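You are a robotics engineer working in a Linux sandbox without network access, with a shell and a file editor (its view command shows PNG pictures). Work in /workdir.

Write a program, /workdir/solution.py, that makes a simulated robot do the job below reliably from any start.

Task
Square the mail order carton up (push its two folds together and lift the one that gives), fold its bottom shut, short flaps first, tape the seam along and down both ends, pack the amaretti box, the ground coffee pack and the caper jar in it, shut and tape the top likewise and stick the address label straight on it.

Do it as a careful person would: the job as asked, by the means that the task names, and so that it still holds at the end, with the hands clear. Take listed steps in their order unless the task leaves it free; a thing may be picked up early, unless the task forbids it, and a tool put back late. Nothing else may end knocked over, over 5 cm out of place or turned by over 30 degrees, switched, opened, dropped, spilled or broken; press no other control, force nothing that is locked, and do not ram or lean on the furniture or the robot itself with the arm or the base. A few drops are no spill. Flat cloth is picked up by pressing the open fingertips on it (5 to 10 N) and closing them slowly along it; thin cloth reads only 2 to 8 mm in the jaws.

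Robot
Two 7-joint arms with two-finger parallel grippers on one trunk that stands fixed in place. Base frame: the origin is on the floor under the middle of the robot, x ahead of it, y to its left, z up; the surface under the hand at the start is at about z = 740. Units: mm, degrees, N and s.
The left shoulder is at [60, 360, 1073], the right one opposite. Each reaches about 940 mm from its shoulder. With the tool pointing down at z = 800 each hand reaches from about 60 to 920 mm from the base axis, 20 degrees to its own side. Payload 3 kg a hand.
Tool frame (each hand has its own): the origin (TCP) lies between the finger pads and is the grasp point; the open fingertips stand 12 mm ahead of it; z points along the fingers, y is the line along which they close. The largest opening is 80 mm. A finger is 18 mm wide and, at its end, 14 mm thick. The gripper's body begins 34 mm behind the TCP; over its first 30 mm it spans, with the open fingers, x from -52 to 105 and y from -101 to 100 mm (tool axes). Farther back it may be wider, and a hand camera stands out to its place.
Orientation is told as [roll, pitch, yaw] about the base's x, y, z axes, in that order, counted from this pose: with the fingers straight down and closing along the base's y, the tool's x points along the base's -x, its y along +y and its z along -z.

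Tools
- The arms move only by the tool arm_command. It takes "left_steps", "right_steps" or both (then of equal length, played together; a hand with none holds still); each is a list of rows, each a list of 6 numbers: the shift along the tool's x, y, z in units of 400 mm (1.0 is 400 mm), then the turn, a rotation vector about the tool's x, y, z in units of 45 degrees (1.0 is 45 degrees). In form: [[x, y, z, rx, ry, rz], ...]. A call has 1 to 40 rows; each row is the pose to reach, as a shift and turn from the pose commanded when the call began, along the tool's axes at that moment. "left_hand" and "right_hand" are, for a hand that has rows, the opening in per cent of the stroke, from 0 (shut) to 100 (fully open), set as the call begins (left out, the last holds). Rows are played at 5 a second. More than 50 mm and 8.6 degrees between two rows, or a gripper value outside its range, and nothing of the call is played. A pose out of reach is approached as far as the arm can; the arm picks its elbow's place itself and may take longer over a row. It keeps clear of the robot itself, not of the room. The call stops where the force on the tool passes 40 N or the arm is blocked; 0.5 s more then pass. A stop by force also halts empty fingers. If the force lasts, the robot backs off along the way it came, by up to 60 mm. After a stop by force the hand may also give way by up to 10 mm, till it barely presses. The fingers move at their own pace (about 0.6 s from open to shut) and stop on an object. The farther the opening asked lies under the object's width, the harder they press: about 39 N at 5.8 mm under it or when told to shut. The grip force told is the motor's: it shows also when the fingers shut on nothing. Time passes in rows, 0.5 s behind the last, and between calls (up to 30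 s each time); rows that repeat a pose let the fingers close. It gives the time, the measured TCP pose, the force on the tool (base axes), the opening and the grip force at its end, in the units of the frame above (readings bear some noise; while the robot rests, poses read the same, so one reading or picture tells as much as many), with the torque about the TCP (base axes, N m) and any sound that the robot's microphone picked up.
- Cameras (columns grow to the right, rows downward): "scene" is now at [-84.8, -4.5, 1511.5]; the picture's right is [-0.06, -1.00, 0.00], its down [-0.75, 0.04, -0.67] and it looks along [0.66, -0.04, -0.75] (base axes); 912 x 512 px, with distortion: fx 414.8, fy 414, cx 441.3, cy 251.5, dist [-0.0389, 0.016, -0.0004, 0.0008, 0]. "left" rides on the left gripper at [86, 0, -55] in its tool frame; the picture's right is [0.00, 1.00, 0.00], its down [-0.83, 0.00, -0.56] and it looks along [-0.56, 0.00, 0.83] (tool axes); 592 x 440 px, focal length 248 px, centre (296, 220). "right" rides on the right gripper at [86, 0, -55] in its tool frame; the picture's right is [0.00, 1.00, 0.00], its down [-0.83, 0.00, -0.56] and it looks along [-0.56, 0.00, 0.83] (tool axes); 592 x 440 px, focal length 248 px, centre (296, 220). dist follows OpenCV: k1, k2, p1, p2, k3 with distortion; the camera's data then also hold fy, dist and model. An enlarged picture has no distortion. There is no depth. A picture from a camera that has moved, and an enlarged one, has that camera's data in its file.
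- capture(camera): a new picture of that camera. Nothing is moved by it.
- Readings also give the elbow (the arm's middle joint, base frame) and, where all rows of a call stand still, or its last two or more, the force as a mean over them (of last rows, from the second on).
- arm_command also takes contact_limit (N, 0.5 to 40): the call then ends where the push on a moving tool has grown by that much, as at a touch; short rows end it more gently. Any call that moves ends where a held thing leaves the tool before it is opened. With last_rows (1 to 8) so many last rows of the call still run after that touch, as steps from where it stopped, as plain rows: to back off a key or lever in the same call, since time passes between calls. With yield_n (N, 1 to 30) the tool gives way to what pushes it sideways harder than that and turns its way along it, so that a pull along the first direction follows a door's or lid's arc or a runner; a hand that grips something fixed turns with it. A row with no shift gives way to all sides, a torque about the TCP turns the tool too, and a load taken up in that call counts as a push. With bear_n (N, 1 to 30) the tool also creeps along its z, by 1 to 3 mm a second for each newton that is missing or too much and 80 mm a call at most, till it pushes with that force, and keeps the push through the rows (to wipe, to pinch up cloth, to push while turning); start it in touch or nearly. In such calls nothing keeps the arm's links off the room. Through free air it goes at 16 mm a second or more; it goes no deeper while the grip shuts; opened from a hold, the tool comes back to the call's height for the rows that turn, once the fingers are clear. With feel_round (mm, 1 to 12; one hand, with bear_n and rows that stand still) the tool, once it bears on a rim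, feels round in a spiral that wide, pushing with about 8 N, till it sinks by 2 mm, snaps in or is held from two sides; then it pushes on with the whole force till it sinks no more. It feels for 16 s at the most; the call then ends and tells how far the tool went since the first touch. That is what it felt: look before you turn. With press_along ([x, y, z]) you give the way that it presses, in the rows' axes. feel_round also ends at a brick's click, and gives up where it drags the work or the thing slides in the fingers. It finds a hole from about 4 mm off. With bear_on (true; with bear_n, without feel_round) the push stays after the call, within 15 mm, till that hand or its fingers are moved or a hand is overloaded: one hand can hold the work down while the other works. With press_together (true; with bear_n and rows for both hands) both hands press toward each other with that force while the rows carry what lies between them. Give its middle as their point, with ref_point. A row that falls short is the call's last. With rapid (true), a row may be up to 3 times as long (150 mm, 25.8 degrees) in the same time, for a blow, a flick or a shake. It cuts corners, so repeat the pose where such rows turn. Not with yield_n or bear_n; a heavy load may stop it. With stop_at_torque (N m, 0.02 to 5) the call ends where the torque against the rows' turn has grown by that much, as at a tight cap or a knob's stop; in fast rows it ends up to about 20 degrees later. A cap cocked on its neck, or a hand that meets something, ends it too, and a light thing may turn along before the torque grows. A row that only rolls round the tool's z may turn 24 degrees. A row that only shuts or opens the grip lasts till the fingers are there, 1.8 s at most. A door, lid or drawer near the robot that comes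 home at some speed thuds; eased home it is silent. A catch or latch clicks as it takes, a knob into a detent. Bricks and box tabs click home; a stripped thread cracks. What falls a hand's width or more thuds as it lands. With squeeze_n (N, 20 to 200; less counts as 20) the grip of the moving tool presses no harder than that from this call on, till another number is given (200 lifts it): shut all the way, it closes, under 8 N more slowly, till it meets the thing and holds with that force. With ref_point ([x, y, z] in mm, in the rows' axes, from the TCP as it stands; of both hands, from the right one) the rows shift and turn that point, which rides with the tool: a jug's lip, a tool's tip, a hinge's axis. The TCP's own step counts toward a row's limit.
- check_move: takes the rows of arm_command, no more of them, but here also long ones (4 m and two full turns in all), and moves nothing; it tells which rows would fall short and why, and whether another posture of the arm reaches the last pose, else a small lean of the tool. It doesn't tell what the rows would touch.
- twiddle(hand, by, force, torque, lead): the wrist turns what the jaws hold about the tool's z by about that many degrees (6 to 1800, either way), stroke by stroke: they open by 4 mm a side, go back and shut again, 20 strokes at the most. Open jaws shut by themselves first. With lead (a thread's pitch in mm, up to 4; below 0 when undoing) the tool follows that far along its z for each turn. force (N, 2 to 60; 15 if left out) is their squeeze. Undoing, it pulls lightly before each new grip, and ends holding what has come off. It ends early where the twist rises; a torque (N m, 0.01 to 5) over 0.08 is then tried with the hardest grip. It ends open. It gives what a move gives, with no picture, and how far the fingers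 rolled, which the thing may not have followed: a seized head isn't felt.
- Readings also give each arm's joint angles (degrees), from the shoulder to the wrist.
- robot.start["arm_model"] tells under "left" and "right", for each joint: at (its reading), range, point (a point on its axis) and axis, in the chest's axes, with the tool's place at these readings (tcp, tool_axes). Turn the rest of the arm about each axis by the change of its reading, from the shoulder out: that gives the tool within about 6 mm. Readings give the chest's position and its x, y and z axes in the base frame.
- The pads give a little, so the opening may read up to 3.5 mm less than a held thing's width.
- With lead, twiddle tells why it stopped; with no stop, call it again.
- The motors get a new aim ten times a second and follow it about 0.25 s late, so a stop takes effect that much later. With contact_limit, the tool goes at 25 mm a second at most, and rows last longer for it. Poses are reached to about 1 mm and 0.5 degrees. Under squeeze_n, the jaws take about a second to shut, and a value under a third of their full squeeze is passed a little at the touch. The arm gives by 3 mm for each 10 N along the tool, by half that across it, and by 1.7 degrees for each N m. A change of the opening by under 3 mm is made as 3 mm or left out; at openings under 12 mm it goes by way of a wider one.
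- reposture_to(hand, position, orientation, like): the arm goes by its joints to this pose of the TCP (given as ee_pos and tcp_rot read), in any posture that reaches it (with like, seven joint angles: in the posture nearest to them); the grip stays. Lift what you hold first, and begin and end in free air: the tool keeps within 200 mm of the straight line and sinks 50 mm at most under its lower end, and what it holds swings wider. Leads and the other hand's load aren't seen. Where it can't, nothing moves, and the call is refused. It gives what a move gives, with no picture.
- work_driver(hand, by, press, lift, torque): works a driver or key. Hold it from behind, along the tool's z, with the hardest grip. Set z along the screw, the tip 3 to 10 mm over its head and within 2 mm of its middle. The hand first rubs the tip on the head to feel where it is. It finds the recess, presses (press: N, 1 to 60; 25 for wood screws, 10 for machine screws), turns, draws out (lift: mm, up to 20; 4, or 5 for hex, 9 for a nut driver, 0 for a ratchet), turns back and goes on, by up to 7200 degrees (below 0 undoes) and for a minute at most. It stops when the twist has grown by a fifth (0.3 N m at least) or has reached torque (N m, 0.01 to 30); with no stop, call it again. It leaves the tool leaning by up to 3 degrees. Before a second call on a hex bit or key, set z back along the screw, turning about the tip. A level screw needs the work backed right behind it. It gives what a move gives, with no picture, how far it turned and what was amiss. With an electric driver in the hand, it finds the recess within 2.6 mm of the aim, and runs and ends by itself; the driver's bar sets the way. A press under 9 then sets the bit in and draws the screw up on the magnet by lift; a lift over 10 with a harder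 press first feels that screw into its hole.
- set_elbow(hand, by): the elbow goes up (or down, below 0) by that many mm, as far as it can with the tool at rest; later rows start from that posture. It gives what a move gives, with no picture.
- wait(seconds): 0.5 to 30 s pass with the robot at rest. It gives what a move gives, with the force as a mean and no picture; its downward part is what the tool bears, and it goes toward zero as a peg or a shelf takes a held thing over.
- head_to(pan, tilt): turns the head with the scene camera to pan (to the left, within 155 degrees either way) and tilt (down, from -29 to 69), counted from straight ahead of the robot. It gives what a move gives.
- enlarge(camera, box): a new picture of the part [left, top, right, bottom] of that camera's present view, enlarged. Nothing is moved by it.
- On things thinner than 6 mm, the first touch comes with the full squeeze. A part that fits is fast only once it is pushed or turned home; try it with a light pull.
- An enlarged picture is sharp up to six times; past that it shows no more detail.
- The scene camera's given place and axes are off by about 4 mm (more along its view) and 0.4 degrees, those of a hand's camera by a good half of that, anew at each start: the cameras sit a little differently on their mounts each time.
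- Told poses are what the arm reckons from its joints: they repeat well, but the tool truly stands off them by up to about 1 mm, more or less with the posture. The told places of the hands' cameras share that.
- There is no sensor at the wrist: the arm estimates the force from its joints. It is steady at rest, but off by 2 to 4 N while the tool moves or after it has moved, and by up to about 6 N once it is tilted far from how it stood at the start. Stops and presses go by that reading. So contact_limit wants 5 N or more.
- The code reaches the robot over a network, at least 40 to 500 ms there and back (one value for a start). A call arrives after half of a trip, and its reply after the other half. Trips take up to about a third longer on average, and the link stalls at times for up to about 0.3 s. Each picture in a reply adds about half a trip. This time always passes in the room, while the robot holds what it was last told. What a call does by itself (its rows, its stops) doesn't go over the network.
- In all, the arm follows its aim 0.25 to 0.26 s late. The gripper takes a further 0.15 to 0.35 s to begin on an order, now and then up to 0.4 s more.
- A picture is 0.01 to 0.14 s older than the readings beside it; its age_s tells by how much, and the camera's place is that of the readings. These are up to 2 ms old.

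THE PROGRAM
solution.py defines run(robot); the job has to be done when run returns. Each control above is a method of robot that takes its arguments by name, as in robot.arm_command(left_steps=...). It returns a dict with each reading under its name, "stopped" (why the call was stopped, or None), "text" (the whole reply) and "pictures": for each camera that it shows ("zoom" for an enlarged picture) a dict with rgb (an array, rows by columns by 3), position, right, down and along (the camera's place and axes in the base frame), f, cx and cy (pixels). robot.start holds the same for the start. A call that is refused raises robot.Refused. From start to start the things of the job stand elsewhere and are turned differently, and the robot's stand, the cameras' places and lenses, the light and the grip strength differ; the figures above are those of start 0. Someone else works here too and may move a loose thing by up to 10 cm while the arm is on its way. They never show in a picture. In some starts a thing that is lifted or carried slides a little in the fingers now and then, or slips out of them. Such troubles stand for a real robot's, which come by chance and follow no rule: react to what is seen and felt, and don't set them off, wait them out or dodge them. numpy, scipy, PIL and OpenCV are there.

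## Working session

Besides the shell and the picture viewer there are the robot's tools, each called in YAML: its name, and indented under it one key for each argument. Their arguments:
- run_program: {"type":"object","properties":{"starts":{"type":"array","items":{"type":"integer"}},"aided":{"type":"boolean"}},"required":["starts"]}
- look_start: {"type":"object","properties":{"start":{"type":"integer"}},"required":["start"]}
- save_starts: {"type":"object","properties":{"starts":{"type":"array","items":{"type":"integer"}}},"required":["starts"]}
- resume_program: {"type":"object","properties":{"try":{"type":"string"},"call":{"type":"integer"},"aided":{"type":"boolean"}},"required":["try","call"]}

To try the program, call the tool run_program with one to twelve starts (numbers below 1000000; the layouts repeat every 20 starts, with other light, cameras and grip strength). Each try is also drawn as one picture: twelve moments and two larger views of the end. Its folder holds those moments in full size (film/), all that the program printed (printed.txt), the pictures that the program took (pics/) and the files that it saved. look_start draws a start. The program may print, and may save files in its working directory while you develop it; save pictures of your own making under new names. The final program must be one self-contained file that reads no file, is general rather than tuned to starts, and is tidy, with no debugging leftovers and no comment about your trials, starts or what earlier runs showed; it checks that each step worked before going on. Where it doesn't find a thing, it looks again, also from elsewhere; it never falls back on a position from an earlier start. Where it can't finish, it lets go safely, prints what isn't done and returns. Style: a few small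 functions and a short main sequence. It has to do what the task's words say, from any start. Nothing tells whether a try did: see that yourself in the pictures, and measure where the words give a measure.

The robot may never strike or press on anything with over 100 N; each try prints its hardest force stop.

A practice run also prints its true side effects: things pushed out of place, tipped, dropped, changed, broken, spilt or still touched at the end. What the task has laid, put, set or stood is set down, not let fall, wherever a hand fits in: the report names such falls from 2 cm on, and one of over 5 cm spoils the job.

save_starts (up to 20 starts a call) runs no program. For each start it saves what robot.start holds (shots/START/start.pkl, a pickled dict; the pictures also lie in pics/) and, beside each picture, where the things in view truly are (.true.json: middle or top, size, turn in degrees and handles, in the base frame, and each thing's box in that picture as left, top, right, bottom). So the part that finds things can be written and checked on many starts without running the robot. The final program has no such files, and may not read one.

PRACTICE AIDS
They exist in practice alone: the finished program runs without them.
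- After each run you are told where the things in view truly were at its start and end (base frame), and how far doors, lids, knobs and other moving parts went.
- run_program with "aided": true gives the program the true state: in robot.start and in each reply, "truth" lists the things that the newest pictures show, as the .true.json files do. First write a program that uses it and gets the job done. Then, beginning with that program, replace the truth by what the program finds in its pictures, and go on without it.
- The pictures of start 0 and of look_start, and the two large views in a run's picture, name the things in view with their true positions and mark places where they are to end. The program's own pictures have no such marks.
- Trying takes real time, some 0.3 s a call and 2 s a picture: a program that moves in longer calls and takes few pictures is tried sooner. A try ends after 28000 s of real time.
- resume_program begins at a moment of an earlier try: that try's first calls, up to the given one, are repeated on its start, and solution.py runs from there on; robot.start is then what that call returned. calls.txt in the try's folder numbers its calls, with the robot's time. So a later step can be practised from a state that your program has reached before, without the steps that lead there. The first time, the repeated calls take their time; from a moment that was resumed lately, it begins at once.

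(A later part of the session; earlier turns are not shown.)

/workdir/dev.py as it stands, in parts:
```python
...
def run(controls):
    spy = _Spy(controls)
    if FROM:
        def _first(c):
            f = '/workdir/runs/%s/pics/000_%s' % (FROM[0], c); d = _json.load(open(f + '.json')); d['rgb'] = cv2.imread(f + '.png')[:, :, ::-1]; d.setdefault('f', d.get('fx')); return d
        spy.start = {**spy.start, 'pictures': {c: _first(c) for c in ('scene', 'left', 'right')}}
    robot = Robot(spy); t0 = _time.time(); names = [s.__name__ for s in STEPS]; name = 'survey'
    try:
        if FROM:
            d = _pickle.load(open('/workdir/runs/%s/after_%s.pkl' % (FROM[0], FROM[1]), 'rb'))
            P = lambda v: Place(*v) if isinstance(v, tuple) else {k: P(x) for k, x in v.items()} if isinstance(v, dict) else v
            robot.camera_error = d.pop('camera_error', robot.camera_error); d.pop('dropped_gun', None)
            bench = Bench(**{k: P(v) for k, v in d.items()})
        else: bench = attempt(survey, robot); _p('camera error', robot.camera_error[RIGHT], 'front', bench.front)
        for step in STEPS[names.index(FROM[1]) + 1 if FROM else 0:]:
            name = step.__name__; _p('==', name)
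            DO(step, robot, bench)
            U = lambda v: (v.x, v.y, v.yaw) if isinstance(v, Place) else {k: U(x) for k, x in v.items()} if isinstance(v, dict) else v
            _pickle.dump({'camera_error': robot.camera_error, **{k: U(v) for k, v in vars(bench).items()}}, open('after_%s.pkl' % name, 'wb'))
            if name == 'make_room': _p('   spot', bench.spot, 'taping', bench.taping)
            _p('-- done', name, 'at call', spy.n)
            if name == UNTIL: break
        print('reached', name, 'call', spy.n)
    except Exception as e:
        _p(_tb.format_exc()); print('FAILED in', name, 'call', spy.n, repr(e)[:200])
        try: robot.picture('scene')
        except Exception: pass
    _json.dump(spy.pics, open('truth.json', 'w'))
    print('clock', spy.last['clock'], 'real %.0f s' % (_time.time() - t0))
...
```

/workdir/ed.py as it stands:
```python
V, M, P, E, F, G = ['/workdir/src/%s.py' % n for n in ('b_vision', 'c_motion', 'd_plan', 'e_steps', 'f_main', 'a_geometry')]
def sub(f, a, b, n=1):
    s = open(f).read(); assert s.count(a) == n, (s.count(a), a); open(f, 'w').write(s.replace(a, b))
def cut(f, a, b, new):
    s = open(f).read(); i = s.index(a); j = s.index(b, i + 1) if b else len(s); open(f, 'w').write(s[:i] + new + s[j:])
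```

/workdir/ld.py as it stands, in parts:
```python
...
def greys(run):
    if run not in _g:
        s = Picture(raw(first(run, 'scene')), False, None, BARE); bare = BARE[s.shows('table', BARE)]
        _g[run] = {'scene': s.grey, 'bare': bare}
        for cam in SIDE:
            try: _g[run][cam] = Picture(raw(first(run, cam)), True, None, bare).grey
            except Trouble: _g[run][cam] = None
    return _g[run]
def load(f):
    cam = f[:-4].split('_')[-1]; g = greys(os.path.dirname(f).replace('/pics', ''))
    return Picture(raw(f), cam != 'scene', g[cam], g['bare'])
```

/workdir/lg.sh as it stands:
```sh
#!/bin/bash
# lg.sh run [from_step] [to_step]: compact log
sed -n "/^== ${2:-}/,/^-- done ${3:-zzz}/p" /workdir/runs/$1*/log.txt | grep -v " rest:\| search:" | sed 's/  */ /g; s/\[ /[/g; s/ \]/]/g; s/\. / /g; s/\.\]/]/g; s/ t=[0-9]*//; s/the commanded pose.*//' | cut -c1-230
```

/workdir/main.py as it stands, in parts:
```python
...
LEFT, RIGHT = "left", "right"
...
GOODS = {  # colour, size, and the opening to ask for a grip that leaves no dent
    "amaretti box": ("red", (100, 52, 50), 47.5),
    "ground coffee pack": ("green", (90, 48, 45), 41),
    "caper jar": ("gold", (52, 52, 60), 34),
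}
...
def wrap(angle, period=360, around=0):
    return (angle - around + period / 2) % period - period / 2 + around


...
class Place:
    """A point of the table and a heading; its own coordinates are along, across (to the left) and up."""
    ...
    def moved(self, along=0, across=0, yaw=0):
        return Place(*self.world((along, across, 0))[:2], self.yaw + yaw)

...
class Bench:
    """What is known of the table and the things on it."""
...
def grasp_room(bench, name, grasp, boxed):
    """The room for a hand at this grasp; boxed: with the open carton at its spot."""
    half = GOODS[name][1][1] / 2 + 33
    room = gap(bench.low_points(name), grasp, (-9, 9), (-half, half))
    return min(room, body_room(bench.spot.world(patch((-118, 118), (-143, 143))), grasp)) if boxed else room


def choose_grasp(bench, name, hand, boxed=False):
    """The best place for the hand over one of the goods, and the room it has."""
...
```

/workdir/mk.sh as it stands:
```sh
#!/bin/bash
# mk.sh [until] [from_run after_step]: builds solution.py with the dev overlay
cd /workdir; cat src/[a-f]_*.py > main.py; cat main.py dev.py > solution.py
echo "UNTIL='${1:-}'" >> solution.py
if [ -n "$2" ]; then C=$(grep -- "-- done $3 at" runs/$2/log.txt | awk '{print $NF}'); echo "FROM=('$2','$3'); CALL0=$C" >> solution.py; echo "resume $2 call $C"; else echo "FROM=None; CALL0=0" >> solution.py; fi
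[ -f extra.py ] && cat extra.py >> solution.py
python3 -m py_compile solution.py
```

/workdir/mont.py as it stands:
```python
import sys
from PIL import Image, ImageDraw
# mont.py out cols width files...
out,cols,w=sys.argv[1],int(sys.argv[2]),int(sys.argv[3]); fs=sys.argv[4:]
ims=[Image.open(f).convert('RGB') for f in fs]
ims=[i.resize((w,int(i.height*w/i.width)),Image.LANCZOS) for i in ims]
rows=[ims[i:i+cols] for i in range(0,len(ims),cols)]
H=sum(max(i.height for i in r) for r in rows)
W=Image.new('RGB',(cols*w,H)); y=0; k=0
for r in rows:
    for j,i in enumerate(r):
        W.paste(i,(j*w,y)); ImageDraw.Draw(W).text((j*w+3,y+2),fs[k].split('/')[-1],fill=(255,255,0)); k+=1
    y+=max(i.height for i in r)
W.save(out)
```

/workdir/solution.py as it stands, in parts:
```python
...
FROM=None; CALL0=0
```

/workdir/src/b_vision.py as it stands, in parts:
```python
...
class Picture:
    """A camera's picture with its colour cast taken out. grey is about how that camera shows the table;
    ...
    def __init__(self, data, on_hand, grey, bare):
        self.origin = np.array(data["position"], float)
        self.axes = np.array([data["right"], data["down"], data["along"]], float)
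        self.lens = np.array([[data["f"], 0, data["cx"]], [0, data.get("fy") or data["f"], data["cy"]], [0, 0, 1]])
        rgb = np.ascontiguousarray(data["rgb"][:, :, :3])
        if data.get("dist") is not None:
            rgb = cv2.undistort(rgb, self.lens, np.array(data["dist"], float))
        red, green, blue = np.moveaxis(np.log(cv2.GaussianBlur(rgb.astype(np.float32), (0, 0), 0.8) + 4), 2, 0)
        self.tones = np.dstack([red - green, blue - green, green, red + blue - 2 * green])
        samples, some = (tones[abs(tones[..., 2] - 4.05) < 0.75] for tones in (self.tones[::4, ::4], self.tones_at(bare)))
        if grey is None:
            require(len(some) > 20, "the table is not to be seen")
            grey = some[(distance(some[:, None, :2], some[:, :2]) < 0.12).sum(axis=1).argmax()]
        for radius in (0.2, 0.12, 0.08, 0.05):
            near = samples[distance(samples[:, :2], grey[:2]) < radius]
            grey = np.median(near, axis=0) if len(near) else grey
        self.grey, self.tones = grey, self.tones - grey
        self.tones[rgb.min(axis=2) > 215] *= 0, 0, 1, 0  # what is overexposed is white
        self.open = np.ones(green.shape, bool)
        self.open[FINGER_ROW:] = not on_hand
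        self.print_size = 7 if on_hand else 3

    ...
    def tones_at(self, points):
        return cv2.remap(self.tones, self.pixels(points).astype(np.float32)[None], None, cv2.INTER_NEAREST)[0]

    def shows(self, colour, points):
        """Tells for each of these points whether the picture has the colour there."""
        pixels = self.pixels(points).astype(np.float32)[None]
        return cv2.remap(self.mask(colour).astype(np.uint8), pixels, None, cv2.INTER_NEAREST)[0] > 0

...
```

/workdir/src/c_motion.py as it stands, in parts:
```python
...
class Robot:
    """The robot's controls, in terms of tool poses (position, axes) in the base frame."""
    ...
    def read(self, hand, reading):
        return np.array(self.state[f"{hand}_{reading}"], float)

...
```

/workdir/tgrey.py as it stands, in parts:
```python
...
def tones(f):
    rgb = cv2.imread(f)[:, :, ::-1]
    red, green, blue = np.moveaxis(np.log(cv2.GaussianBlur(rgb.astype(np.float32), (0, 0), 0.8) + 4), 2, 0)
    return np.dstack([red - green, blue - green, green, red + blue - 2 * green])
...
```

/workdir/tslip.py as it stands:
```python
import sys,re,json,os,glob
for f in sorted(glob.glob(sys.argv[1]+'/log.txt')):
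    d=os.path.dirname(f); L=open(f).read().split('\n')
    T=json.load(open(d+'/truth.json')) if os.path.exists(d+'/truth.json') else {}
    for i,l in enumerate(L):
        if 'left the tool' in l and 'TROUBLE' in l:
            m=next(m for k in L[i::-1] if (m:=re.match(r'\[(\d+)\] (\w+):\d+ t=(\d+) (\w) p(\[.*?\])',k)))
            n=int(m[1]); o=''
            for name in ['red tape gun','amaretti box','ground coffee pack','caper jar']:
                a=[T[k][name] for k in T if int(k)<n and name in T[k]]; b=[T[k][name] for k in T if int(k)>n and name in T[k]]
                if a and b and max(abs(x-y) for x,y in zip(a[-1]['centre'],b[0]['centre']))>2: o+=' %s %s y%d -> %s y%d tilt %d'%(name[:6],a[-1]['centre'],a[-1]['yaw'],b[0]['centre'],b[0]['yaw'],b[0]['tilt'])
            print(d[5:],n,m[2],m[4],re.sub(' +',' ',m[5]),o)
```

```bash
cd /workdir && python3 - <<'EOF'
from ed import *
sub(V, '''        samples, some = (tones[abs(tones[..., 2] - 4.05) < 0.75] for tones in (self.tones[::4, ::4], self.tones_at(bare)))
''', '''        samples, some = (t[abs(t[..., 2] - 4.05) < 0.75] for t in (self.tones[::4, ::4], self.tones_at(bare)))
''')
s=open('dev.py').read()
i=s.index("    if FROM:\n        def _first"); j=s.index("    robot = Robot(spy)")
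s=s[:i]+s[j:]
s=s.replace("""    try:
        if FROM:
""","""    try:
        if FROM:
            import glob as _glob
            for c in ('scene', 'left', 'right'):
                f = sorted(_glob.glob('/workdir/runs/%s/pics/*_%s.png' % (FROM[0], c)))[1:2]
                if f:
                    d = _json.load(open(f[0][:-4] + '.json')); d['rgb'] = cv2.imread(f[0])[:, :, ::-1]; d.setdefault('f', d.get('fx'))
                    p = Picture(d, c != 'scene', None, robot.bare); robot.greys[c] = p.grey
                    if c == 'scene': robot.bare = robot.bare[p.shows('table', robot.bare)]
""")
open('dev.py','w').write(s)
EOF
./lg.sh 103_start108 fold_top slide_to_taping_place | head -12 | cut -c1-220; grep spot runs/103_start108/log.txt; echo; sed -n 500,575p runs/103_start117/log.txt | grep -v "let_go\|rest\|shows" | cut -c1-200
```

```text
== fold_top
[309] picture right bbf=90 btf=-53 bw=92 fbf=90 ftf=-52 lbf=89 ltf=0 lw=87 rtf=-1 rw=87 C[626 -100.5 797] yaw 15.3 
 saw carton (626.5 -100.5 15.0) [92.4 -2.1 -50.6] match 0.98
[310] stroke_short_flaps:1000 l p[437.7 8.3 988.7] r[0 -18 -75] F[-0.9 1.1 -0.2] T[-20 -6 29] o80.2 g0 e1394 | r p[814.5 -208.3 988.2] r[0 -18 105] F[-0.7 -1.1 1.5] T[21 -10 6] o80.2 g0 e1208 
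[311] stroke_short_flaps:1001 l p[412 -61.3 928.9] r[0 -18 -75] F[1.4 0.4 -2.3] T[-22 23 19] o80.2 g0 e1374 | r p[834 -153.1 940.9] r[0 -18 105] F[-0.5 -0.2 1.4] T[23 -10 3] o80.2 g0 e1094 
!! TROUBLE <run_path>.OutOfReach: a pose is out of reach
[312] picture scene btf=-53 bw=92 fbf=90 ftf=-52 lbf=89 ltf=0 lw=87 rbf=89 rtf=-1 rw=87 C[626 -100.5 797] yaw 15.3 
[313] let_go:509 l p[412.2 -61.2 929] r[0 -18 -75] F[2.1 0.4 -2.1] T[-24 30 18] o80.2 g0 e1374 
[314] let_go:510 l p[408.4 -47.3 987.1] r[0 -18 -75] F[-0.7 1.9 -0.9] T[-15 -11 16] o80.2 g0 e1391 
[315] let_go:509 r p[833.7 -153.8 940.9] r[0 -18 105] F[-0.1 0.1 1.1] T[16 -6 11] o80.2 g0 e1092 
[316] let_go:510 r p[833.4 -158.8 959.9] r[0 -18 105] F[-0.3 -1 1.4] T[28 -1 2] o80.2 g0 e1107 
[319] rest-REPOSTURE:502 r p[449.4 -559.7 1099.8] r[0 0 0] F[-0.8 -0.6 1.6] T[35 -16 6] o80.2 g0 e1392 [2 -23 -27 136 -11 65 -18] 
   spot Place(x=620, y=-105, yaw=15) taping Place(x=620, y=-200, yaw=16)

[375] grasp_gun:1113 t=969 r p[ 603.9 -599.3  769.5] r[  0 -18  32] F[-2.1  1.3  1. ] T[-3 -2  8] o58.0 g0 e1273  
[376] grasp_gun:1114 t=973 r p[ 603.4 -599.3  769.6] r[  0 -18  32] F[-2.8  1.1  0.9] T[-7 12 -3] o22.1 g22 e1273  
[377] picture right bbf=90 btf=90 bw=92 fbf=90 ftf=90 lbf=89 ltf=89 lw=87 rtf=89 I[541.0, -197.0, 748.0] 22.0 
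[378] using_gun:1213 t=976 r p[ 603.9 -599.2  839.5] r[  0 -18  32] F[-1.6 -1.1 -3.9] T[ 3 38 -2] o22.1 g23 e1313  
[379] run_tape:1287 t=982 r p[ 610.2 -416.1 1075.1] r[ 63  55 -10] F[-3.1  0.5  1.8] T[-11   7 -40] o0.0 g16 e1316  stopped in row 23 (right hand): the held thing left the tool; the commanded pose is 
!! TROUBLE <run_path>.Trouble: the arm was stopped: stopped in row 23 (right hand): the held thing left the tool; the commanded pose is now the measured one
[380] picture scene bbf=90 btf=86 bw=92 fbf=90 ftf=86 lbf=89 ltf=89 lw=87 rbf=89 rtf=89 I[541.0, -196.0, 748.0] 22.0 
[387] search:586 t=1004 r p[ 540.4 -416.3 1019.3] r[0 0 0] F[-0.3 -0.1 -0.3] T[13  4  4] o12.0 g0 e1397  
[388] picture right bbf=90 btf=47 bw=92 ftf=46 lbf=89 ltf=88 lw=87 rtf=88 rw=87 C[ 543.5 -195.5  797. ] yaw 21.8 
[389] search:586 t=1006 r p[ 450.4 -416.9 1019.2] r[0 0 0] F[-0.9  1.3 -0.1] T[ 5  7 10] o12.0 g0 e1395  
[390] picture right bbf=90 btf=47 bw=92 fbf=90 ftf=46 lbf=89 ltf=88 lw=87 rtf=88 rw=87 C[ 543.5 -195.5  797. ] yaw 21.8 
[391] search:586 t=1010 r p[ 539.3 -307.2 1020.3] r[0 0 0] F[-1.4  1.  -0.9] T[-4  1  5] o12.0 g0 e1397  
[392] picture right bbf=90 btf=47 bw=92 fbf=90 ftf=46 lbf=89 ltf=88 lw=87 rtf=88 rw=87 C[ 543.5 -195.5  797. ] yaw 21.8 
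[393] search:586 t=1013 r p[ 540.8 -525.  1020.4] r[0 0 0] F[-1.   0.2 -0.5] T[ 18 -11  13] o12.0 g0 e1392  
[394] picture right bbf=90 btf=47 bw=92 ftf=46 lbf=89 ltf=88 lw=87 rtf=88 rw=87 C[ 543.5 -195.5  797. ] yaw 21.8 
[395] search:586 t=1016 r p[ 600.1 -417.  1020.2] r[0 0 0] F[-0.9  0.7 -0.4] T[11  1 -2] o12.0 g0 e1385  
[396] picture right bbf=90 btf=47 bw=92 ftf=46 lbf=89 ltf=88 lw=87 rtf=88 rw=87 C[ 543.5 -195.5  797. ] yaw 21.8 
   saw tape gun (749.2 -110.2 256.2) False err 16.2 97.8 -0.8 match 0.64
[397] search:586 t=1020 r p[ 712.  -263.3 1019.3] r[ 0  0 76] F[-1.8  0.6  0.3] T[ 8 -5  4] o12.0 g0 e1335  
[398] picture right bbf=90 btf=47 bw=92 ftf=46 ltf=88 rbf=89 rtf=88 rw=87 I[541.0, -196.0, 748.0] 22.0 
   saw tape gun (736.8 -110.4 259.2) True err 3.8 97.6 2.2 match 0.50
[399] grasp_gun:1112 t=1024 r p[745.  -66.8 824.2] r[ 0  0 79] F[-0.4  1.1 -0.1] T[ 7 17 -2] o58.0 g0 e1198  
[400] grasp_gun:1113 t=1027 r p[744.9 -66.6 764.9] r[ 0  0 79] F[-0.5  0.6 -0.9] T[-2 14 -1] o58.0 g0 e1161  
[401] grasp_gun:1114 t=1031 r p[744.7 -66.7 764.5] r[ 0  0 79] F[-1.3  0.6 -1.2] T[ -5  10 -14] o22.1 g18 e1163  
[402] pull_gun_clear:1150 t=1036 r p[ 705.5 -196.6  764.7] r[ 0  0 79] F[ 1.9  3.9 -0.7] T[ -7  14 -23] o22.1 g17 e1233  
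[403] release_gun:1120 t=1038 r p[ 705.3 -196.7  764.8] r[ 0  0 79] F[-1.   1.7  0. ] T[-7 14 -9] o52.0 g0 e1232  
[404] release_gun:1121 t=1040 r p[ 705.  -196.8  824.8] r[ 0  0 79] F[-0.4  0.7 -0.8] T[21  8  2] o52.0 g0 e1266  
[406] search:586 t=1047 r p[ 667.7 -394.3 1019.9] r[ 0  0 80] F[-0.8  1.1 -0.5] T[  7 -10   0] o52.0 g0 e1361  
[407] picture right bbf=90 btf=47 bw=92 ftf=46 ltf=88 rbf=89 rtf=88 rw=87 I[499.0, -252.0, 748.0] 13.0 
   saw tape gun (696.5 -240.9 260.0) True err 0.5 95.1 1.0 match 0.48
[408] search:586 t=1049 r p[ 669.6 -395.3 1020. ] r[ 0  0 80] F[-0.1  1.  -0.5] T[-14   3   9] o52.0 g0 e1360  
[409] picture right bbf=90 btf=47 bw=92 ftf=46 ltf=88 rbf=89 rtf=88 rw=87 I[499.0, -252.0, 748.0] 13.0 
   saw tape gun (696.0 -239.7 259.7) True err -0.0 96.3 0.7 match 0.52
!! TROUBLE <run_path>.Trouble: the tape gun lies too close to the carton
[410] picture scene bbf=90 btf=47 bw=92 ftf=46 ltf=88 rbf=89 rtf=88 rw=87 I[499.0, -252.0, 748.0] 13.0 
[417] search:586 t=1069 r p[ 668.  -394.1 1019.1] r[ 0  0 80] F[-1.2 -0.2 -0.7] T[ 21 -16  -7] o64.0 g0 e1362  
[418] picture right bbf=90 btf=47 bw=92 ftf=46 ltf=88 rbf=89 rtf=88 rw=87 I[499.0, -252.0, 748.0] 13.0 
   saw tape gun (696.7 -241.3 259.7) True err 0.7 94.7 0.7 match 0.49
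[419] search:586 t=1071 r p[ 669.4 -395.7 1019.7] r[ 0  0 80] F[-0.7 -0.3 -1.1] T[ 8 11  5] o64.0 g0 e1361  
[420] picture right bbf=90 btf=47 bw=92 ftf=46 ltf=88 rbf=89 rtf=88 rw=87 I[499.0, -252.0, 748.0] 13.0 
   saw tape gun (697.1 -239.5 259.6) True err 1.1 96.5 0.6 match 0.49
!! TROUBLE <run_path>.Trouble: the tape gun lies too close to the carton
[421] picture scene bbf=90 btf=47 bw=92 ftf=46 ltf=88 rbf=89 rtf=88 rw=87 I[499.0, -252.0, 748.0] 13.0 
```

```bash
cd /workdir && python3 mont.py v/m.png 2 800 runs/103_start117/p380_scene.png runs/103_start117/p398_right.png runs/103_start117/p410_scene.png runs/103_start117/p409_right.png; python3 tslip.py 'runs/103*' | cut -c1-200 | tail -20
```

```text
103_start117 379 run_tape r [ 610.2 -416.1 1075.1]  red ta [628.0, -564.0, 769.0] y32 -> [733.0, -208.0, 769.0] y-103 tilt 0
```

View /workdir/v/m.png

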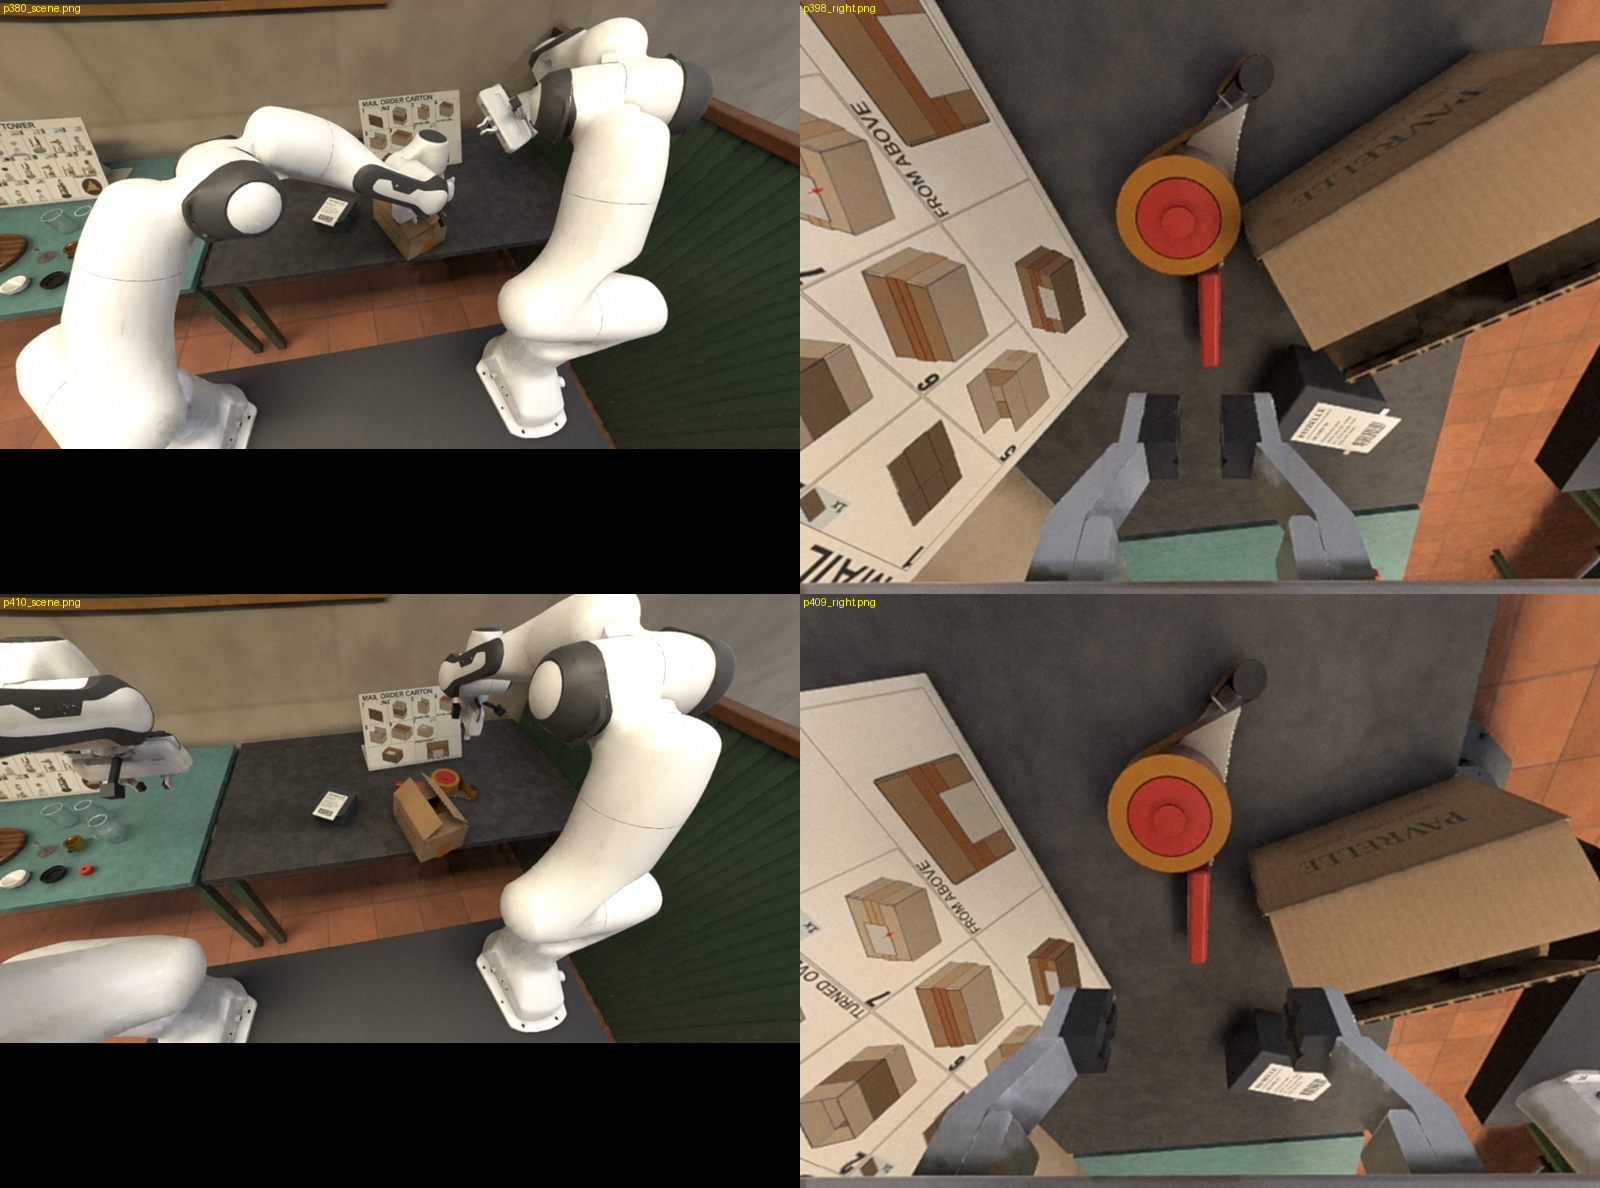

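```bash
cd /workdir && python3 tslip.py 'runs/0[5-9]*' 2>&1 | grep "red ta" | cut -c1-170 | tail -40; grep -l "too close" runs/*/printed.txt
```

```text
072_start15 147 using_gun r [ 644. -738.5 828.5]  red ta [682.0, -715.0, 769.0] y7 -> [674.0, -725.0, 769.0] y18 tilt 0
072_start15 174 using_gun r [ 643.8 -753.9 830. ]  red ta [674.0, -724.0, 769.0] y19 -> [677.0, -737.0, 769.0] y23 tilt 0
073_start38 379 using_gun r [ 654.4 -652.3 829. ]  red ta [697.0, -635.0, 769.0] y0 -> [690.0, -660.0, 769.0] y10 tilt 0
074_start28 371 using_gun r [ 714.5 -638.9 939.1]  red ta [753.0, -615.0, 769.0] y10 -> [734.0, -678.0, 767.0] y39 tilt 176
088_start47 215 return_gun r [ 674. -601.9 918.6]  red ta [739.0, -588.0, 769.0] y7 -> [707.0, -558.0, 769.0] y6 tilt 0
088_start47 260 swing_gun r [ 660.9 -564.2 1070.2]  red ta [752.0, -596.0, 769.0] y-30 -> [657.0, -571.0, 792.0] y-46 tilt 90
093_start102 205 swing_gun r [ 827. -449.6 1070.2]  red ta [922.0, -494.0, 769.0] y-31 -> [694.0, -435.0, 769.0] y-84 tilt 0
095_start112 150 run_tape r [ 608.4 -488.4 942.6]  red ta [615.0, -595.0, 769.0] y17 -> [686.0, -452.0, 769.0] y-51 tilt 0
095_start112 476 return_gun r [ 584.2 -620. 800. ]  red ta [617.0, -591.0, 769.0] y16 -> [617.0, -594.0, 769.0] y18 tilt 0 amaret [494.0, -182.0, 772.0] y-155 -> [494.0, 
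095_start115 131 run_tape r [ 641. -675.1 870.1]  red ta [682.0, -714.0, 769.0] y7 -> [701.0, -695.0, 769.0] y8 tilt 0
095_start115 396 run_tape r [ 642. -689.8 863.3]  red ta [686.0, -714.0, 769.0] y6 -> [660.0, -675.0, 769.0] y-17 tilt 0
095_start117 228 using_gun r [ 603.9 -605.4 835.6]  red ta [629.0, -569.0, 769.0] y32 -> [634.0, -583.0, 769.0] y38 tilt 0
095_start117 258 using_gun r [ 611.8 -619.2 838.7]  red ta [633.0, -581.0, 769.0] y37 -> [631.0, -592.0, 769.0] y30 tilt 0
095_start117 289 run_tape r [ 588.6 -591.6 863. ]  red ta [630.0, -591.0, 769.0] y30 -> [623.0, -593.0, 769.0] y26 tilt 0
runs/103_start117/printed.txt
```

```bash
cd /workdir && grep -n "TROUBLE" runs/103_start120/log.txt | head -3; sed -n 1,45p runs/103_start120/log.txt | grep -v "rest\|let_go" | cut -c1-170; ls runs/103_start120/*.png | head -20
```

```text
376:!! TROUBLE <run_path>.Trouble: the fingers missed the ground coffee pack
394:!! TROUBLE <run_path>.Trouble: something is in the way of the ground coffee pack
412:!! TROUBLE <run_path>.Trouble: something is in the way of the ground coffee pack
[3] picture scene btf=0 I[608.0, -127.0, 818.0] -147.0 
[4] search:586 t=8 r p[ 557.9 -204.3 1109.9] r[0 0 0] F[ 3.7  0.5 -3.2] T[-10  32 -19] o80.0 g0 e1395  
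[5] picture right bbf=0 btf=0 bw=178 fbf=0 ftf=0 lbf=0 ltf=0 lw=2 rbf=0 I[608.0, -127.0, 818.0] -147.0 
   saw flat carton (573.6 -212.7 33.6)   match 0.99
[6] search:586 t=15 r p[ 583.5 -213.1 1110.1] r[   0    0 -180] F[ 0.8  1.1 -1.3] T[-30  -9   5] o80.0 g0 e1392  
[7] picture right bbf=0 btf=0 bw=178 fbf=0 ftf=0 lbf=0 ltf=0 lw=2 rbf=0 I[608.0, -127.0, 818.0] -147.0 
   saw flat carton (572.4 -208.6 33.6)   match 0.99
   shows red 1.00 (10)
camera error [-0.6 -2.1  0. ] front 370.0
== make_room
[8] search:586 t=22 r p[ 563.  -211.5 1110. ] r[0 0 0] F[ 1.5 -1.3 -0.9] T[31 20 -6] o80.0 g0 e1395  
[9] picture right bbf=0 btf=0 bw=178 fbf=0 ftf=0 lbf=0 ltf=0 lw=2 rbf=0 I[608.0, -127.0, 818.0] -147.0 
   saw flat carton (572.3 -210.4 33.7)   match 0.99
[11] search:586 t=30 l p[453.1   7.  990. ] r[  0   0 -20] F[-0.7  0.  -0.4] T[  2 -14   3] o80.0 g0 e1385  
[12] picture left bbf=0 btf=0 bw=178 fbf=0 ftf=0 lbf=0 ltf=0 lw=2 rbf=0 I[608.0, -127.0, 818.0] -147.0 
   saw amaretti box (456.6 7.7 80.4)  err 1.6 0.7 0.4 match 0.96
[13] pick_good:767 t=34 l p[456.7   7.9 870.2] r[   0    0 -100] F[-1.  -0.8 -0.6] T[18 -8  4] o67.9 g0 e1354  
[14] picture left bbf=0 btf=0 bw=178 fbf=0 ftf=0 lbf=0 ltf=0 lw=2 rbf=0 I[608.0, -127.0, 818.0] -147.0 
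[15] pick_good:775 t=36 l p[454.    6.1 835.9] r[   0    0 -100] F[-0.8  1.4 -0.8] T[-17 -22 -10] o67.9 g0 e1339  
[16] pick_good:776 t=38 l p[454.4   6.1 786.5] r[   0    0 -100] F[-2.5 -0.6 -0.7] T[  8 -24  19] o67.9 g0 e1315  
[17] pick_good:778 t=42 l p[454.5   6.1 786.6] r[   0    0 -100] F[-2.7 -0.8 -0.8] T[  7 -26  15] o50.2 g14 e1315  
[18] carrying:796 t=43 l p[454.2   6.9 816. ] r[   0    0 -100] F[ 0.4  0.5 -2.5] T[ 19  -3 -12] o50.2 g14 e1331  
[19] carrying:797 t=44 l p[454.2   6.2 879.8] r[   0    0 -100] F[-1.5  0.8 -1.4] T[-11 -13  16] o50.2 g13 e1357  
[20] park_good:814 t=48 l p[580.  250.4 880.2] r[0 0 0] F[-0.8 -0.4 -1. ] T[  9 -14  11] o50.2 g13 e1358  
[21] set_down:784 t=49 l p[580.2 250.6 800.7] r[0 0 0] F[ 0.7  1.5 -2.3] T[-15   6  15] o50.2 g15 e1323  
[22] set_down:785 t=50 l p[580.1 250.6 786.8] r[0 0 0] F[-1.8  0.9 -0.6] T[-12 -16  13] o50.2 g14 e1315  
[23] set_down:786 t=53 l p[580.1 250.6 786.7] r[0 0 0] F[-1.6  2.3 -0.8] T[-30 -11   2] o62.3 g0 e1315  
[24] set_down:787 t=55 l p[580.  250.2 856.8] r[0 0 0] F[-0.7 -0.6 -1.8] T[ 2  6 -7] o62.3 g0 e1348  
[26] search:586 t=60 r p[ 562.8 -210.2 1109.7] r[0 0 0] F[ 2.2  0.1 -0.9] T[-17  11  -9] o80.0 g0 e1395  
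[27] picture right bbf=0 btf=0 bw=178 fbf=0 ftf=0 lbf=0 ltf=0 lw=2 rbf=0 I[608.0, -127.0, 818.0] -147.0 
   saw flat carton (573.7 -210.0 33.5)  err 1.6 -0.2 0.5 match 0.99
[28] slide_flat_carton:853 t=64 r p[ 556.9 -221.5  780.4] r[ 0  0 33] F[ 0.1 -1.4 -0.9] T[  4  -7 -15] o80.0 g0 e1318  
[29] slide_flat_carton:854 t=66 r p[ 557.3 -220.7  765. ] r[ 0  0 33] F[ 1.4 -0.1  0.6] T[-8  8 -5] o80.0 g0 e1308  stopped in row 7 (right hand): the force on the tool c
[30] slide_flat_carton:858 t=74 r p[ 536.7 -276.3  764.8] r[ 0  0 81] F[-4.2 -3.9 12.7] T[-17  -4 -15] o80.0 g0 e1317  
[31] slide_flat_carton:859 t=76 r p[ 536.4 -276.1  839.6] r[ 0  0 81] F[ 1.3 -1.6 -0.9] T[ 14  12 -12] o80.0 g0 e1358  
[32] search:586 t=79 r p[ 530.4 -254.6 1111. ] r[0 0 0] F[ 2.2  0.4 -3.2] T[ -5   6 -17] o80.0 g0 e1398  
[33] picture right bbf=0 btf=0 bw=178 fbf=0 ftf=0 lbf=0 ltf=0 lw=2 rbf=0 I[516.0, -171.0, 818.0] -108.0 
   saw flat carton (541.6 -257.1 72.1)  err 0.8 0.2 0.1 match 0.99
   spot Place(x=550, y=-170, yaw=15) taping Place(x=555, y=-170, yaw=24)
-- done make_room at call 33
== open_carton
[34] search:586 t=82 r p[ 490.1 -240.2 1100.6] r[  0   0 -18] F[ 0.  -0.1 -1.5] T[ 14 -11  -1] o80.0 g0 e1394  
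runs/103_start120/film.png
runs/103_start120/p003_scene.png
runs/103_start120/p005_right.png
runs/103_start120/p007_right.png
runs/103_start120/p009_right.png
runs/103_start120/p012_left.png
runs/103_start120/p014_left.png
runs/103_start120/p027_right.png
runs/103_start120/p033_right.png
runs/103_start120/p035_right.png
runs/103_start120/p037_right.png
runs/103_start120/p049_right.png
runs/103_start120/p051_right.png
runs/103_start120/p063_right.png
runs/103_start120/p065_right.png
runs/103_start120/p078_right.png
runs/103_start120/p080_right.png
runs/103_start120/p091_right.png
runs/103_start120/p099_right.png
runs/103_start120/p101_right.png
```

```bash
cd /workdir && sed -n 355,415p runs/103_start120/log.txt | grep -v "rest\|let_go" | cut -c1-190; python3 - <<'EOF'
import json
T=json.load(open('runs/103_start120/truth.json'))
last={}
for n,t in T.items():
    for k,v in t.items():
        if any(w in k for w in ('coffee','feeder','label','caper')):
            s=(v['centre'],v['yaw'],v.get('size'))
            if last.get(k)!=s: print(n,k,s); last[k]=s
EOF
```

```text
[254] carrying:797 t=568 l p[582.6 250.6 969.2] r[0 0 0] F[ 0.5  0.4 -2. ] T[-13   0  10] o50.5 g13 e1380  
[255] lower_into_carton:1412 t=574 l p[ 505.6 -164.4  924. ] r[   0    0 -167] F[ 0.9  0.7 -1.7] T[-10   0  -4] o50.5 g13 e1274  
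[256] lower_into_carton:1413 t=580 l p[ 488.3 -170.   822.1] r[   0    0 -167] F[-2.3 -2.9  9.1] T[  9 -12  15] o50.5 g13 e1233  
[257] lower_into_carton:1415 t=583 l p[ 488.3 -169.9  822. ] r[   0    0 -167] F[-1.3 -0.9 10.3] T[22  1 10] o59.5 g0 e1233  
[258] lower_into_carton:1417 t=585 l p[ 487.2 -167.9  876.5] r[   0    0 -167] F[-0.1  0.3  0.7] T[ 0  6 11] o59.5 g0 e1261  
[259] is_packed:1400 t=587 l p[ 487.1 -169.3  969.8] r[   0    0 -167] F[-0.8  1.5 -0.6] T[-7  4 -8] o59.5 g0 e1296  
[260] picture left bbf=90 btf=-52 bw=92 fbf=90 ftf=-53 lbf=89 ltf=0 lw=87 rtf=0 rw=87 C[ 547. -170.  797.] yaw 12.9 
   shows red 0.10 (172)
[261] search:586 t=592 l p[562.1  93.  989. ] r[  0   0 -20] F[-1.6 -0.6  1. ] T[  5 -17  17] o59.5 g0 e1372  
[262] picture left btf=-52 fbf=90 ftf=-53 lbf=89 ltf=0 lw=87 rbf=89 rtf=0 rw=87 C[ 547. -170.  797.] yaw 12.9 
   saw ground coffee pack (564.8 95.2 73.0)  err 1.8 0.2 -1.0 match 0.96
[264] search:586 t=598 r p[ 493.3 -184.5 1136.2] r[ 0  0 13] F[ 1.1  1.2 -1.7] T[ 2  5 -2] o40.0 g0 e1399  
[265] picture right bbf=90 btf=-52 bw=92 fbf=90 ftf=-53 lbf=89 ltf=0 lw=87 rtf=0 rw=87 C[ 547. -170.  797.] yaw 12.9 
   saw carton (546.8 -171.0 12.7) [ 92.4  -0.9 -51.9]  match 0.98
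[267] pick_good:767 t=606 l p[565.9  94.5 864.1] r[   0    0 -107] F[-1.8 -0.3  0.2] T[  6 -14  13] o64.5 g0 e1335  
[268] picture left bbf=90 fbf=90 ftf=-53 lbf=89 ltf=0 lw=87 rbf=89 rtf=0 rw=87 C[ 547. -170.  797.] yaw 12.9 
[269] pick_good:775 t=608 l p[561.9  93.9 829.5] r[   0    0 -108] F[-1.4  0.9 -0.2] T[-23 -17   5] o64.5 g0 e1322  
[270] pick_good:776 t=610 l p[561.9  93.7 779.9] r[   0    0 -108] F[-0.8  1.2 -0.4] T[-7 -7 14] o64.5 g0 e1295  
[271] pick_good:778 t=614 l p[561.9  93.8 780. ] r[   0    0 -108] F[-0.7  1.3 -0.4] T[-8 -6 15] o41.5 g0 e1295  
!! TROUBLE <run_path>.Trouble: the fingers missed the ground coffee pack
[272] picture scene bbf=90 fbf=90 ftf=-53 lbf=89 ltf=0 lw=87 rbf=89 rtf=0 rw=87 C[ 547. -170.  797.] yaw 12.9 
[279] search:586 t=633 l p[561.7  96.2 989.6] r[  0   0 -20] F[-0.4  0.7 -0.9] T[-21 -14  -1] o53.3 g0 e1372  
[280] picture left btf=-52 fbf=90 ftf=-53 lbf=89 ltf=0 lw=87 rbf=89 rtf=0 rw=87 C[ 547. -170.  797.] yaw 12.9 
   saw ground coffee pack (656.1 80.9 71.4)  err 0.1 -0.1 -0.6 match 0.57
[281] search:586 t=635 l p[656.3  81.3 990.3] r[  0   0 -20] F[-1.   0.1 -0.1] T[-23  -2  24] o53.3 g0 e1329  
[282] picture left btf=-52 bw=92 fbf=90 ftf=-53 ltf=0 rbf=89 rtf=0 rw=87 I[544.0, -171.0, 748.0] 13.0 
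   saw ground coffee pack (659.3 80.8 69.2)  err 3.3 -0.2 -2.8 match 0.95
[283] pick_good:767 t=640 l p[659.8  80.8 865.5] r[   0    0 -111] F[-1.  -0.9 -0.2] T[  9 -14   1] o64.5 g0 e1279  
[284] picture left bbf=90 bw=92 fbf=90 ftf=-53 lbf=89 ltf=0 rbf=89 rtf=0 rw=87 I[544.0, -171.0, 748.0] 13.0 
[285] pick_good:775 t=642 l p[656.4  80.3 829.3] r[   0    0 -109] F[-0.8  1.  -0.5] T[-23  -8  20] o64.5 g0 e1264  
[286] pick_good:776 t=643 l p[656.4  80.2 827.3] r[   0    0 -109] F[-1.   1.2  1.1] T[-17 -13  12] o64.5 g0 e1262  stopped in row 3 (left hand): the force on the tool changed by as much as 
!! TROUBLE <run_path>.Trouble: something is in the way of the ground coffee pack
[287] picture scene bbf=90 bw=92 fbf=90 ftf=-53 lbf=89 lw=87 rbf=89 rtf=0 rw=87 C[ 547. -170.  797.] yaw 12.9 
[294] search:586 t=662 l p[655.8  82.2 990.1] r[  0   0 -20] F[-0.8  0.8 -0.8] T[ -3 -12  15] o76.3 g0 e1321  
[295] picture left btf=-52 bw=92 fbf=90 ftf=-53 ltf=0 rbf=89 rtf=0 rw=87 I[544.0, -171.0, 748.0] 13.0 
   saw ground coffee pack (658.5 81.2 70.0)  err 2.5 0.2 -2.0 match 0.95
[296] search:586 t=664 l p[659.1  81.5 989.7] r[  0   0 -20] F[0.7 1.1 1.1] T[-26   1   0] o76.3 g0 e1320  
[297] picture left btf=-52 bw=92 fbf=90 ftf=-53 ltf=0 rbf=89 rtf=0 rw=87 I[544.0, -171.0, 748.0] 13.0 
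   saw ground coffee pack (657.8 81.3 72.1)  err 1.8 0.3 0.1 match 0.93
[298] pick_good:767 t=668 l p[657.1  81.2 864.5] r[   0    0 -108] F[-0.2  0.6 -0.5] T[-1  1 15] o64.5 g0 e1262  
[299] picture left bbf=90 bw=92 fbf=90 ftf=-53 lbf=89 ltf=0 rbf=89 rtf=0 rw=87 I[544.0, -171.0, 748.0] 13.0 
[300] pick_good:775 t=669 l p[654.4  81.  829.9] r[   0    0 -110] F[-1.6  0.6 -0.2] T[ -8 -11  -4] o64.5 g0 e1244  
[301] pick_good:776 t=671 l p[654.9  80.9 827.7] r[   0    0 -110] F[-1.9  1.1  1.9] T[  4 -28  -1] o64.5 g0 e1243  stopped in row 3 (left hand): the force on the tool changed by as much as 
!! TROUBLE <run_path>.Trouble: something is in the way of the ground coffee pack
[302] picture scene bbf=90 bw=92 fbf=90 ftf=-53 lbf=89 lw=87 rbf=89 rtf=0 rw=87 C[ 547. -170.  797.] yaw 12.9 
1 ground coffee pack ([563.0, 95.0, 762.0], -106.0, [90.0, 48.0, 45.0])
1 caper jar ([456.0, 168.0, 770.0], 99.0, [52.0, 52.0, 60.0])
1 address label ([725.0, 44.0, 815.0], -100.0, [76.0, 114.0, 0.0])
1 label feeder ([751.0, 40.0, 777.0], -100.0, [120.0, 118.0, 75.0])
272 ground coffee pack ([656.0, 81.0, 762.0], -108.0, [90.0, 48.0, 45.0])
```

```bash
cd /workdir && python3 mont.py v/m.png 2 800 runs/103_start120/p282_left.png runs/103_start120/p284_left.png runs/103_start120/p280_left.png runs/103_start120/p287_scene.png
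```

```text
(no output)
```

View /workdir/v/m.png

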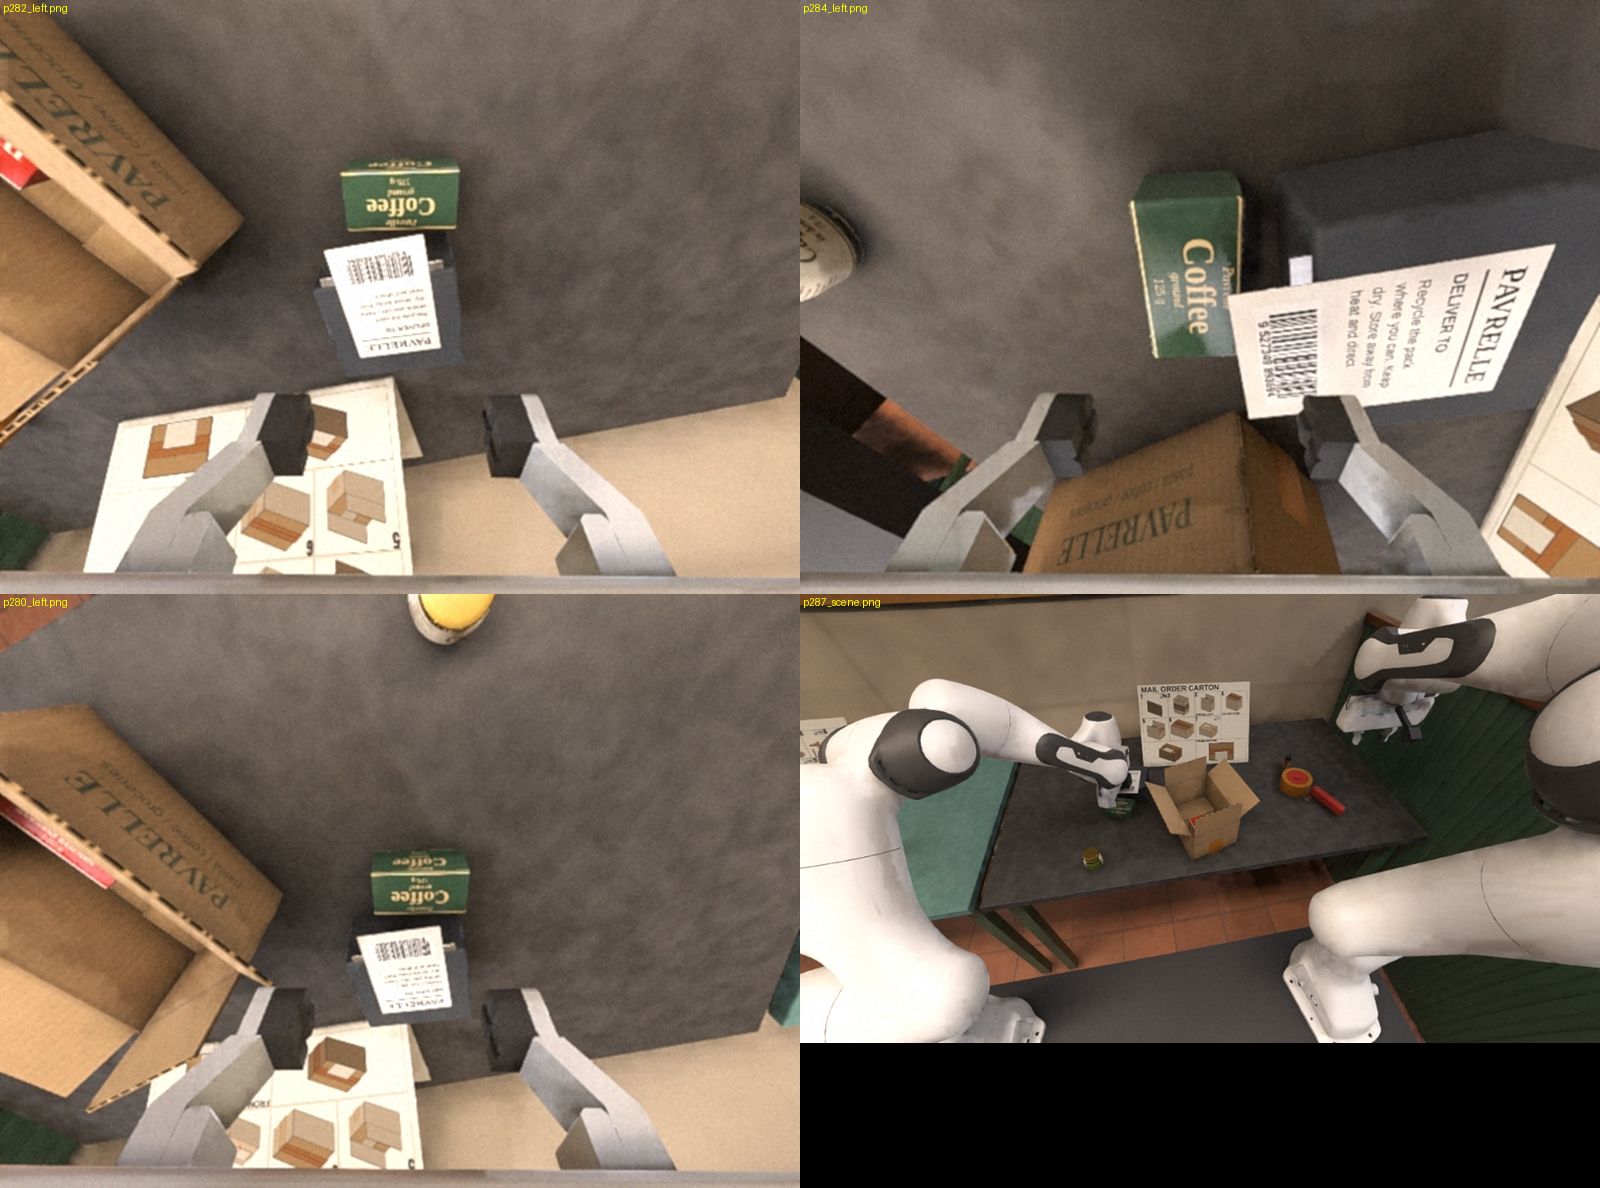

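```bash
cd /workdir && ./mk.sh; cat > tgoods2.py <<'EOF'
import json, sys
from main import *
for s in list(range(20)):
    T={t['name']:t for t in json.load(open('shots/%d/pics/000_scene.true.json'%s))} if True else None
    P=lambda t,dy=0: Place(*t['centre'][:2], wrap(t['yaw']+dy,180))
    try: goods={n:P(T[n]) for n in GOODS}
    except KeyError as e: print(s,'missing',e); continue
    lab=T['address label']; label=Place(*lab['centre'][:2], wrap(lab['yaw']+90,180))
    b=Bench(400,450,None,None,None,label,goods)
    print(s, [(n[:3], round(choose_grasp(b,n,LEFT)[1]), round(max(grasp_room(b,n,b.goods[n].moved(yaw=y),False) for y in (range(0,180,15) if n[0]=='c' else [0])))) for n in GOODS])
EOF
python3 tgoods2.py
```

```text
Traceback (most recent call last):
  File "/workdir/tgoods2.py", line 4, in <module>
    T={t['name']:t for t in json.load(open('shots/%d/pics/000_scene.true.json'%s))} if True else None
       ~^^^^^^^^
TypeError: string indices must be integers, not 'str'
```

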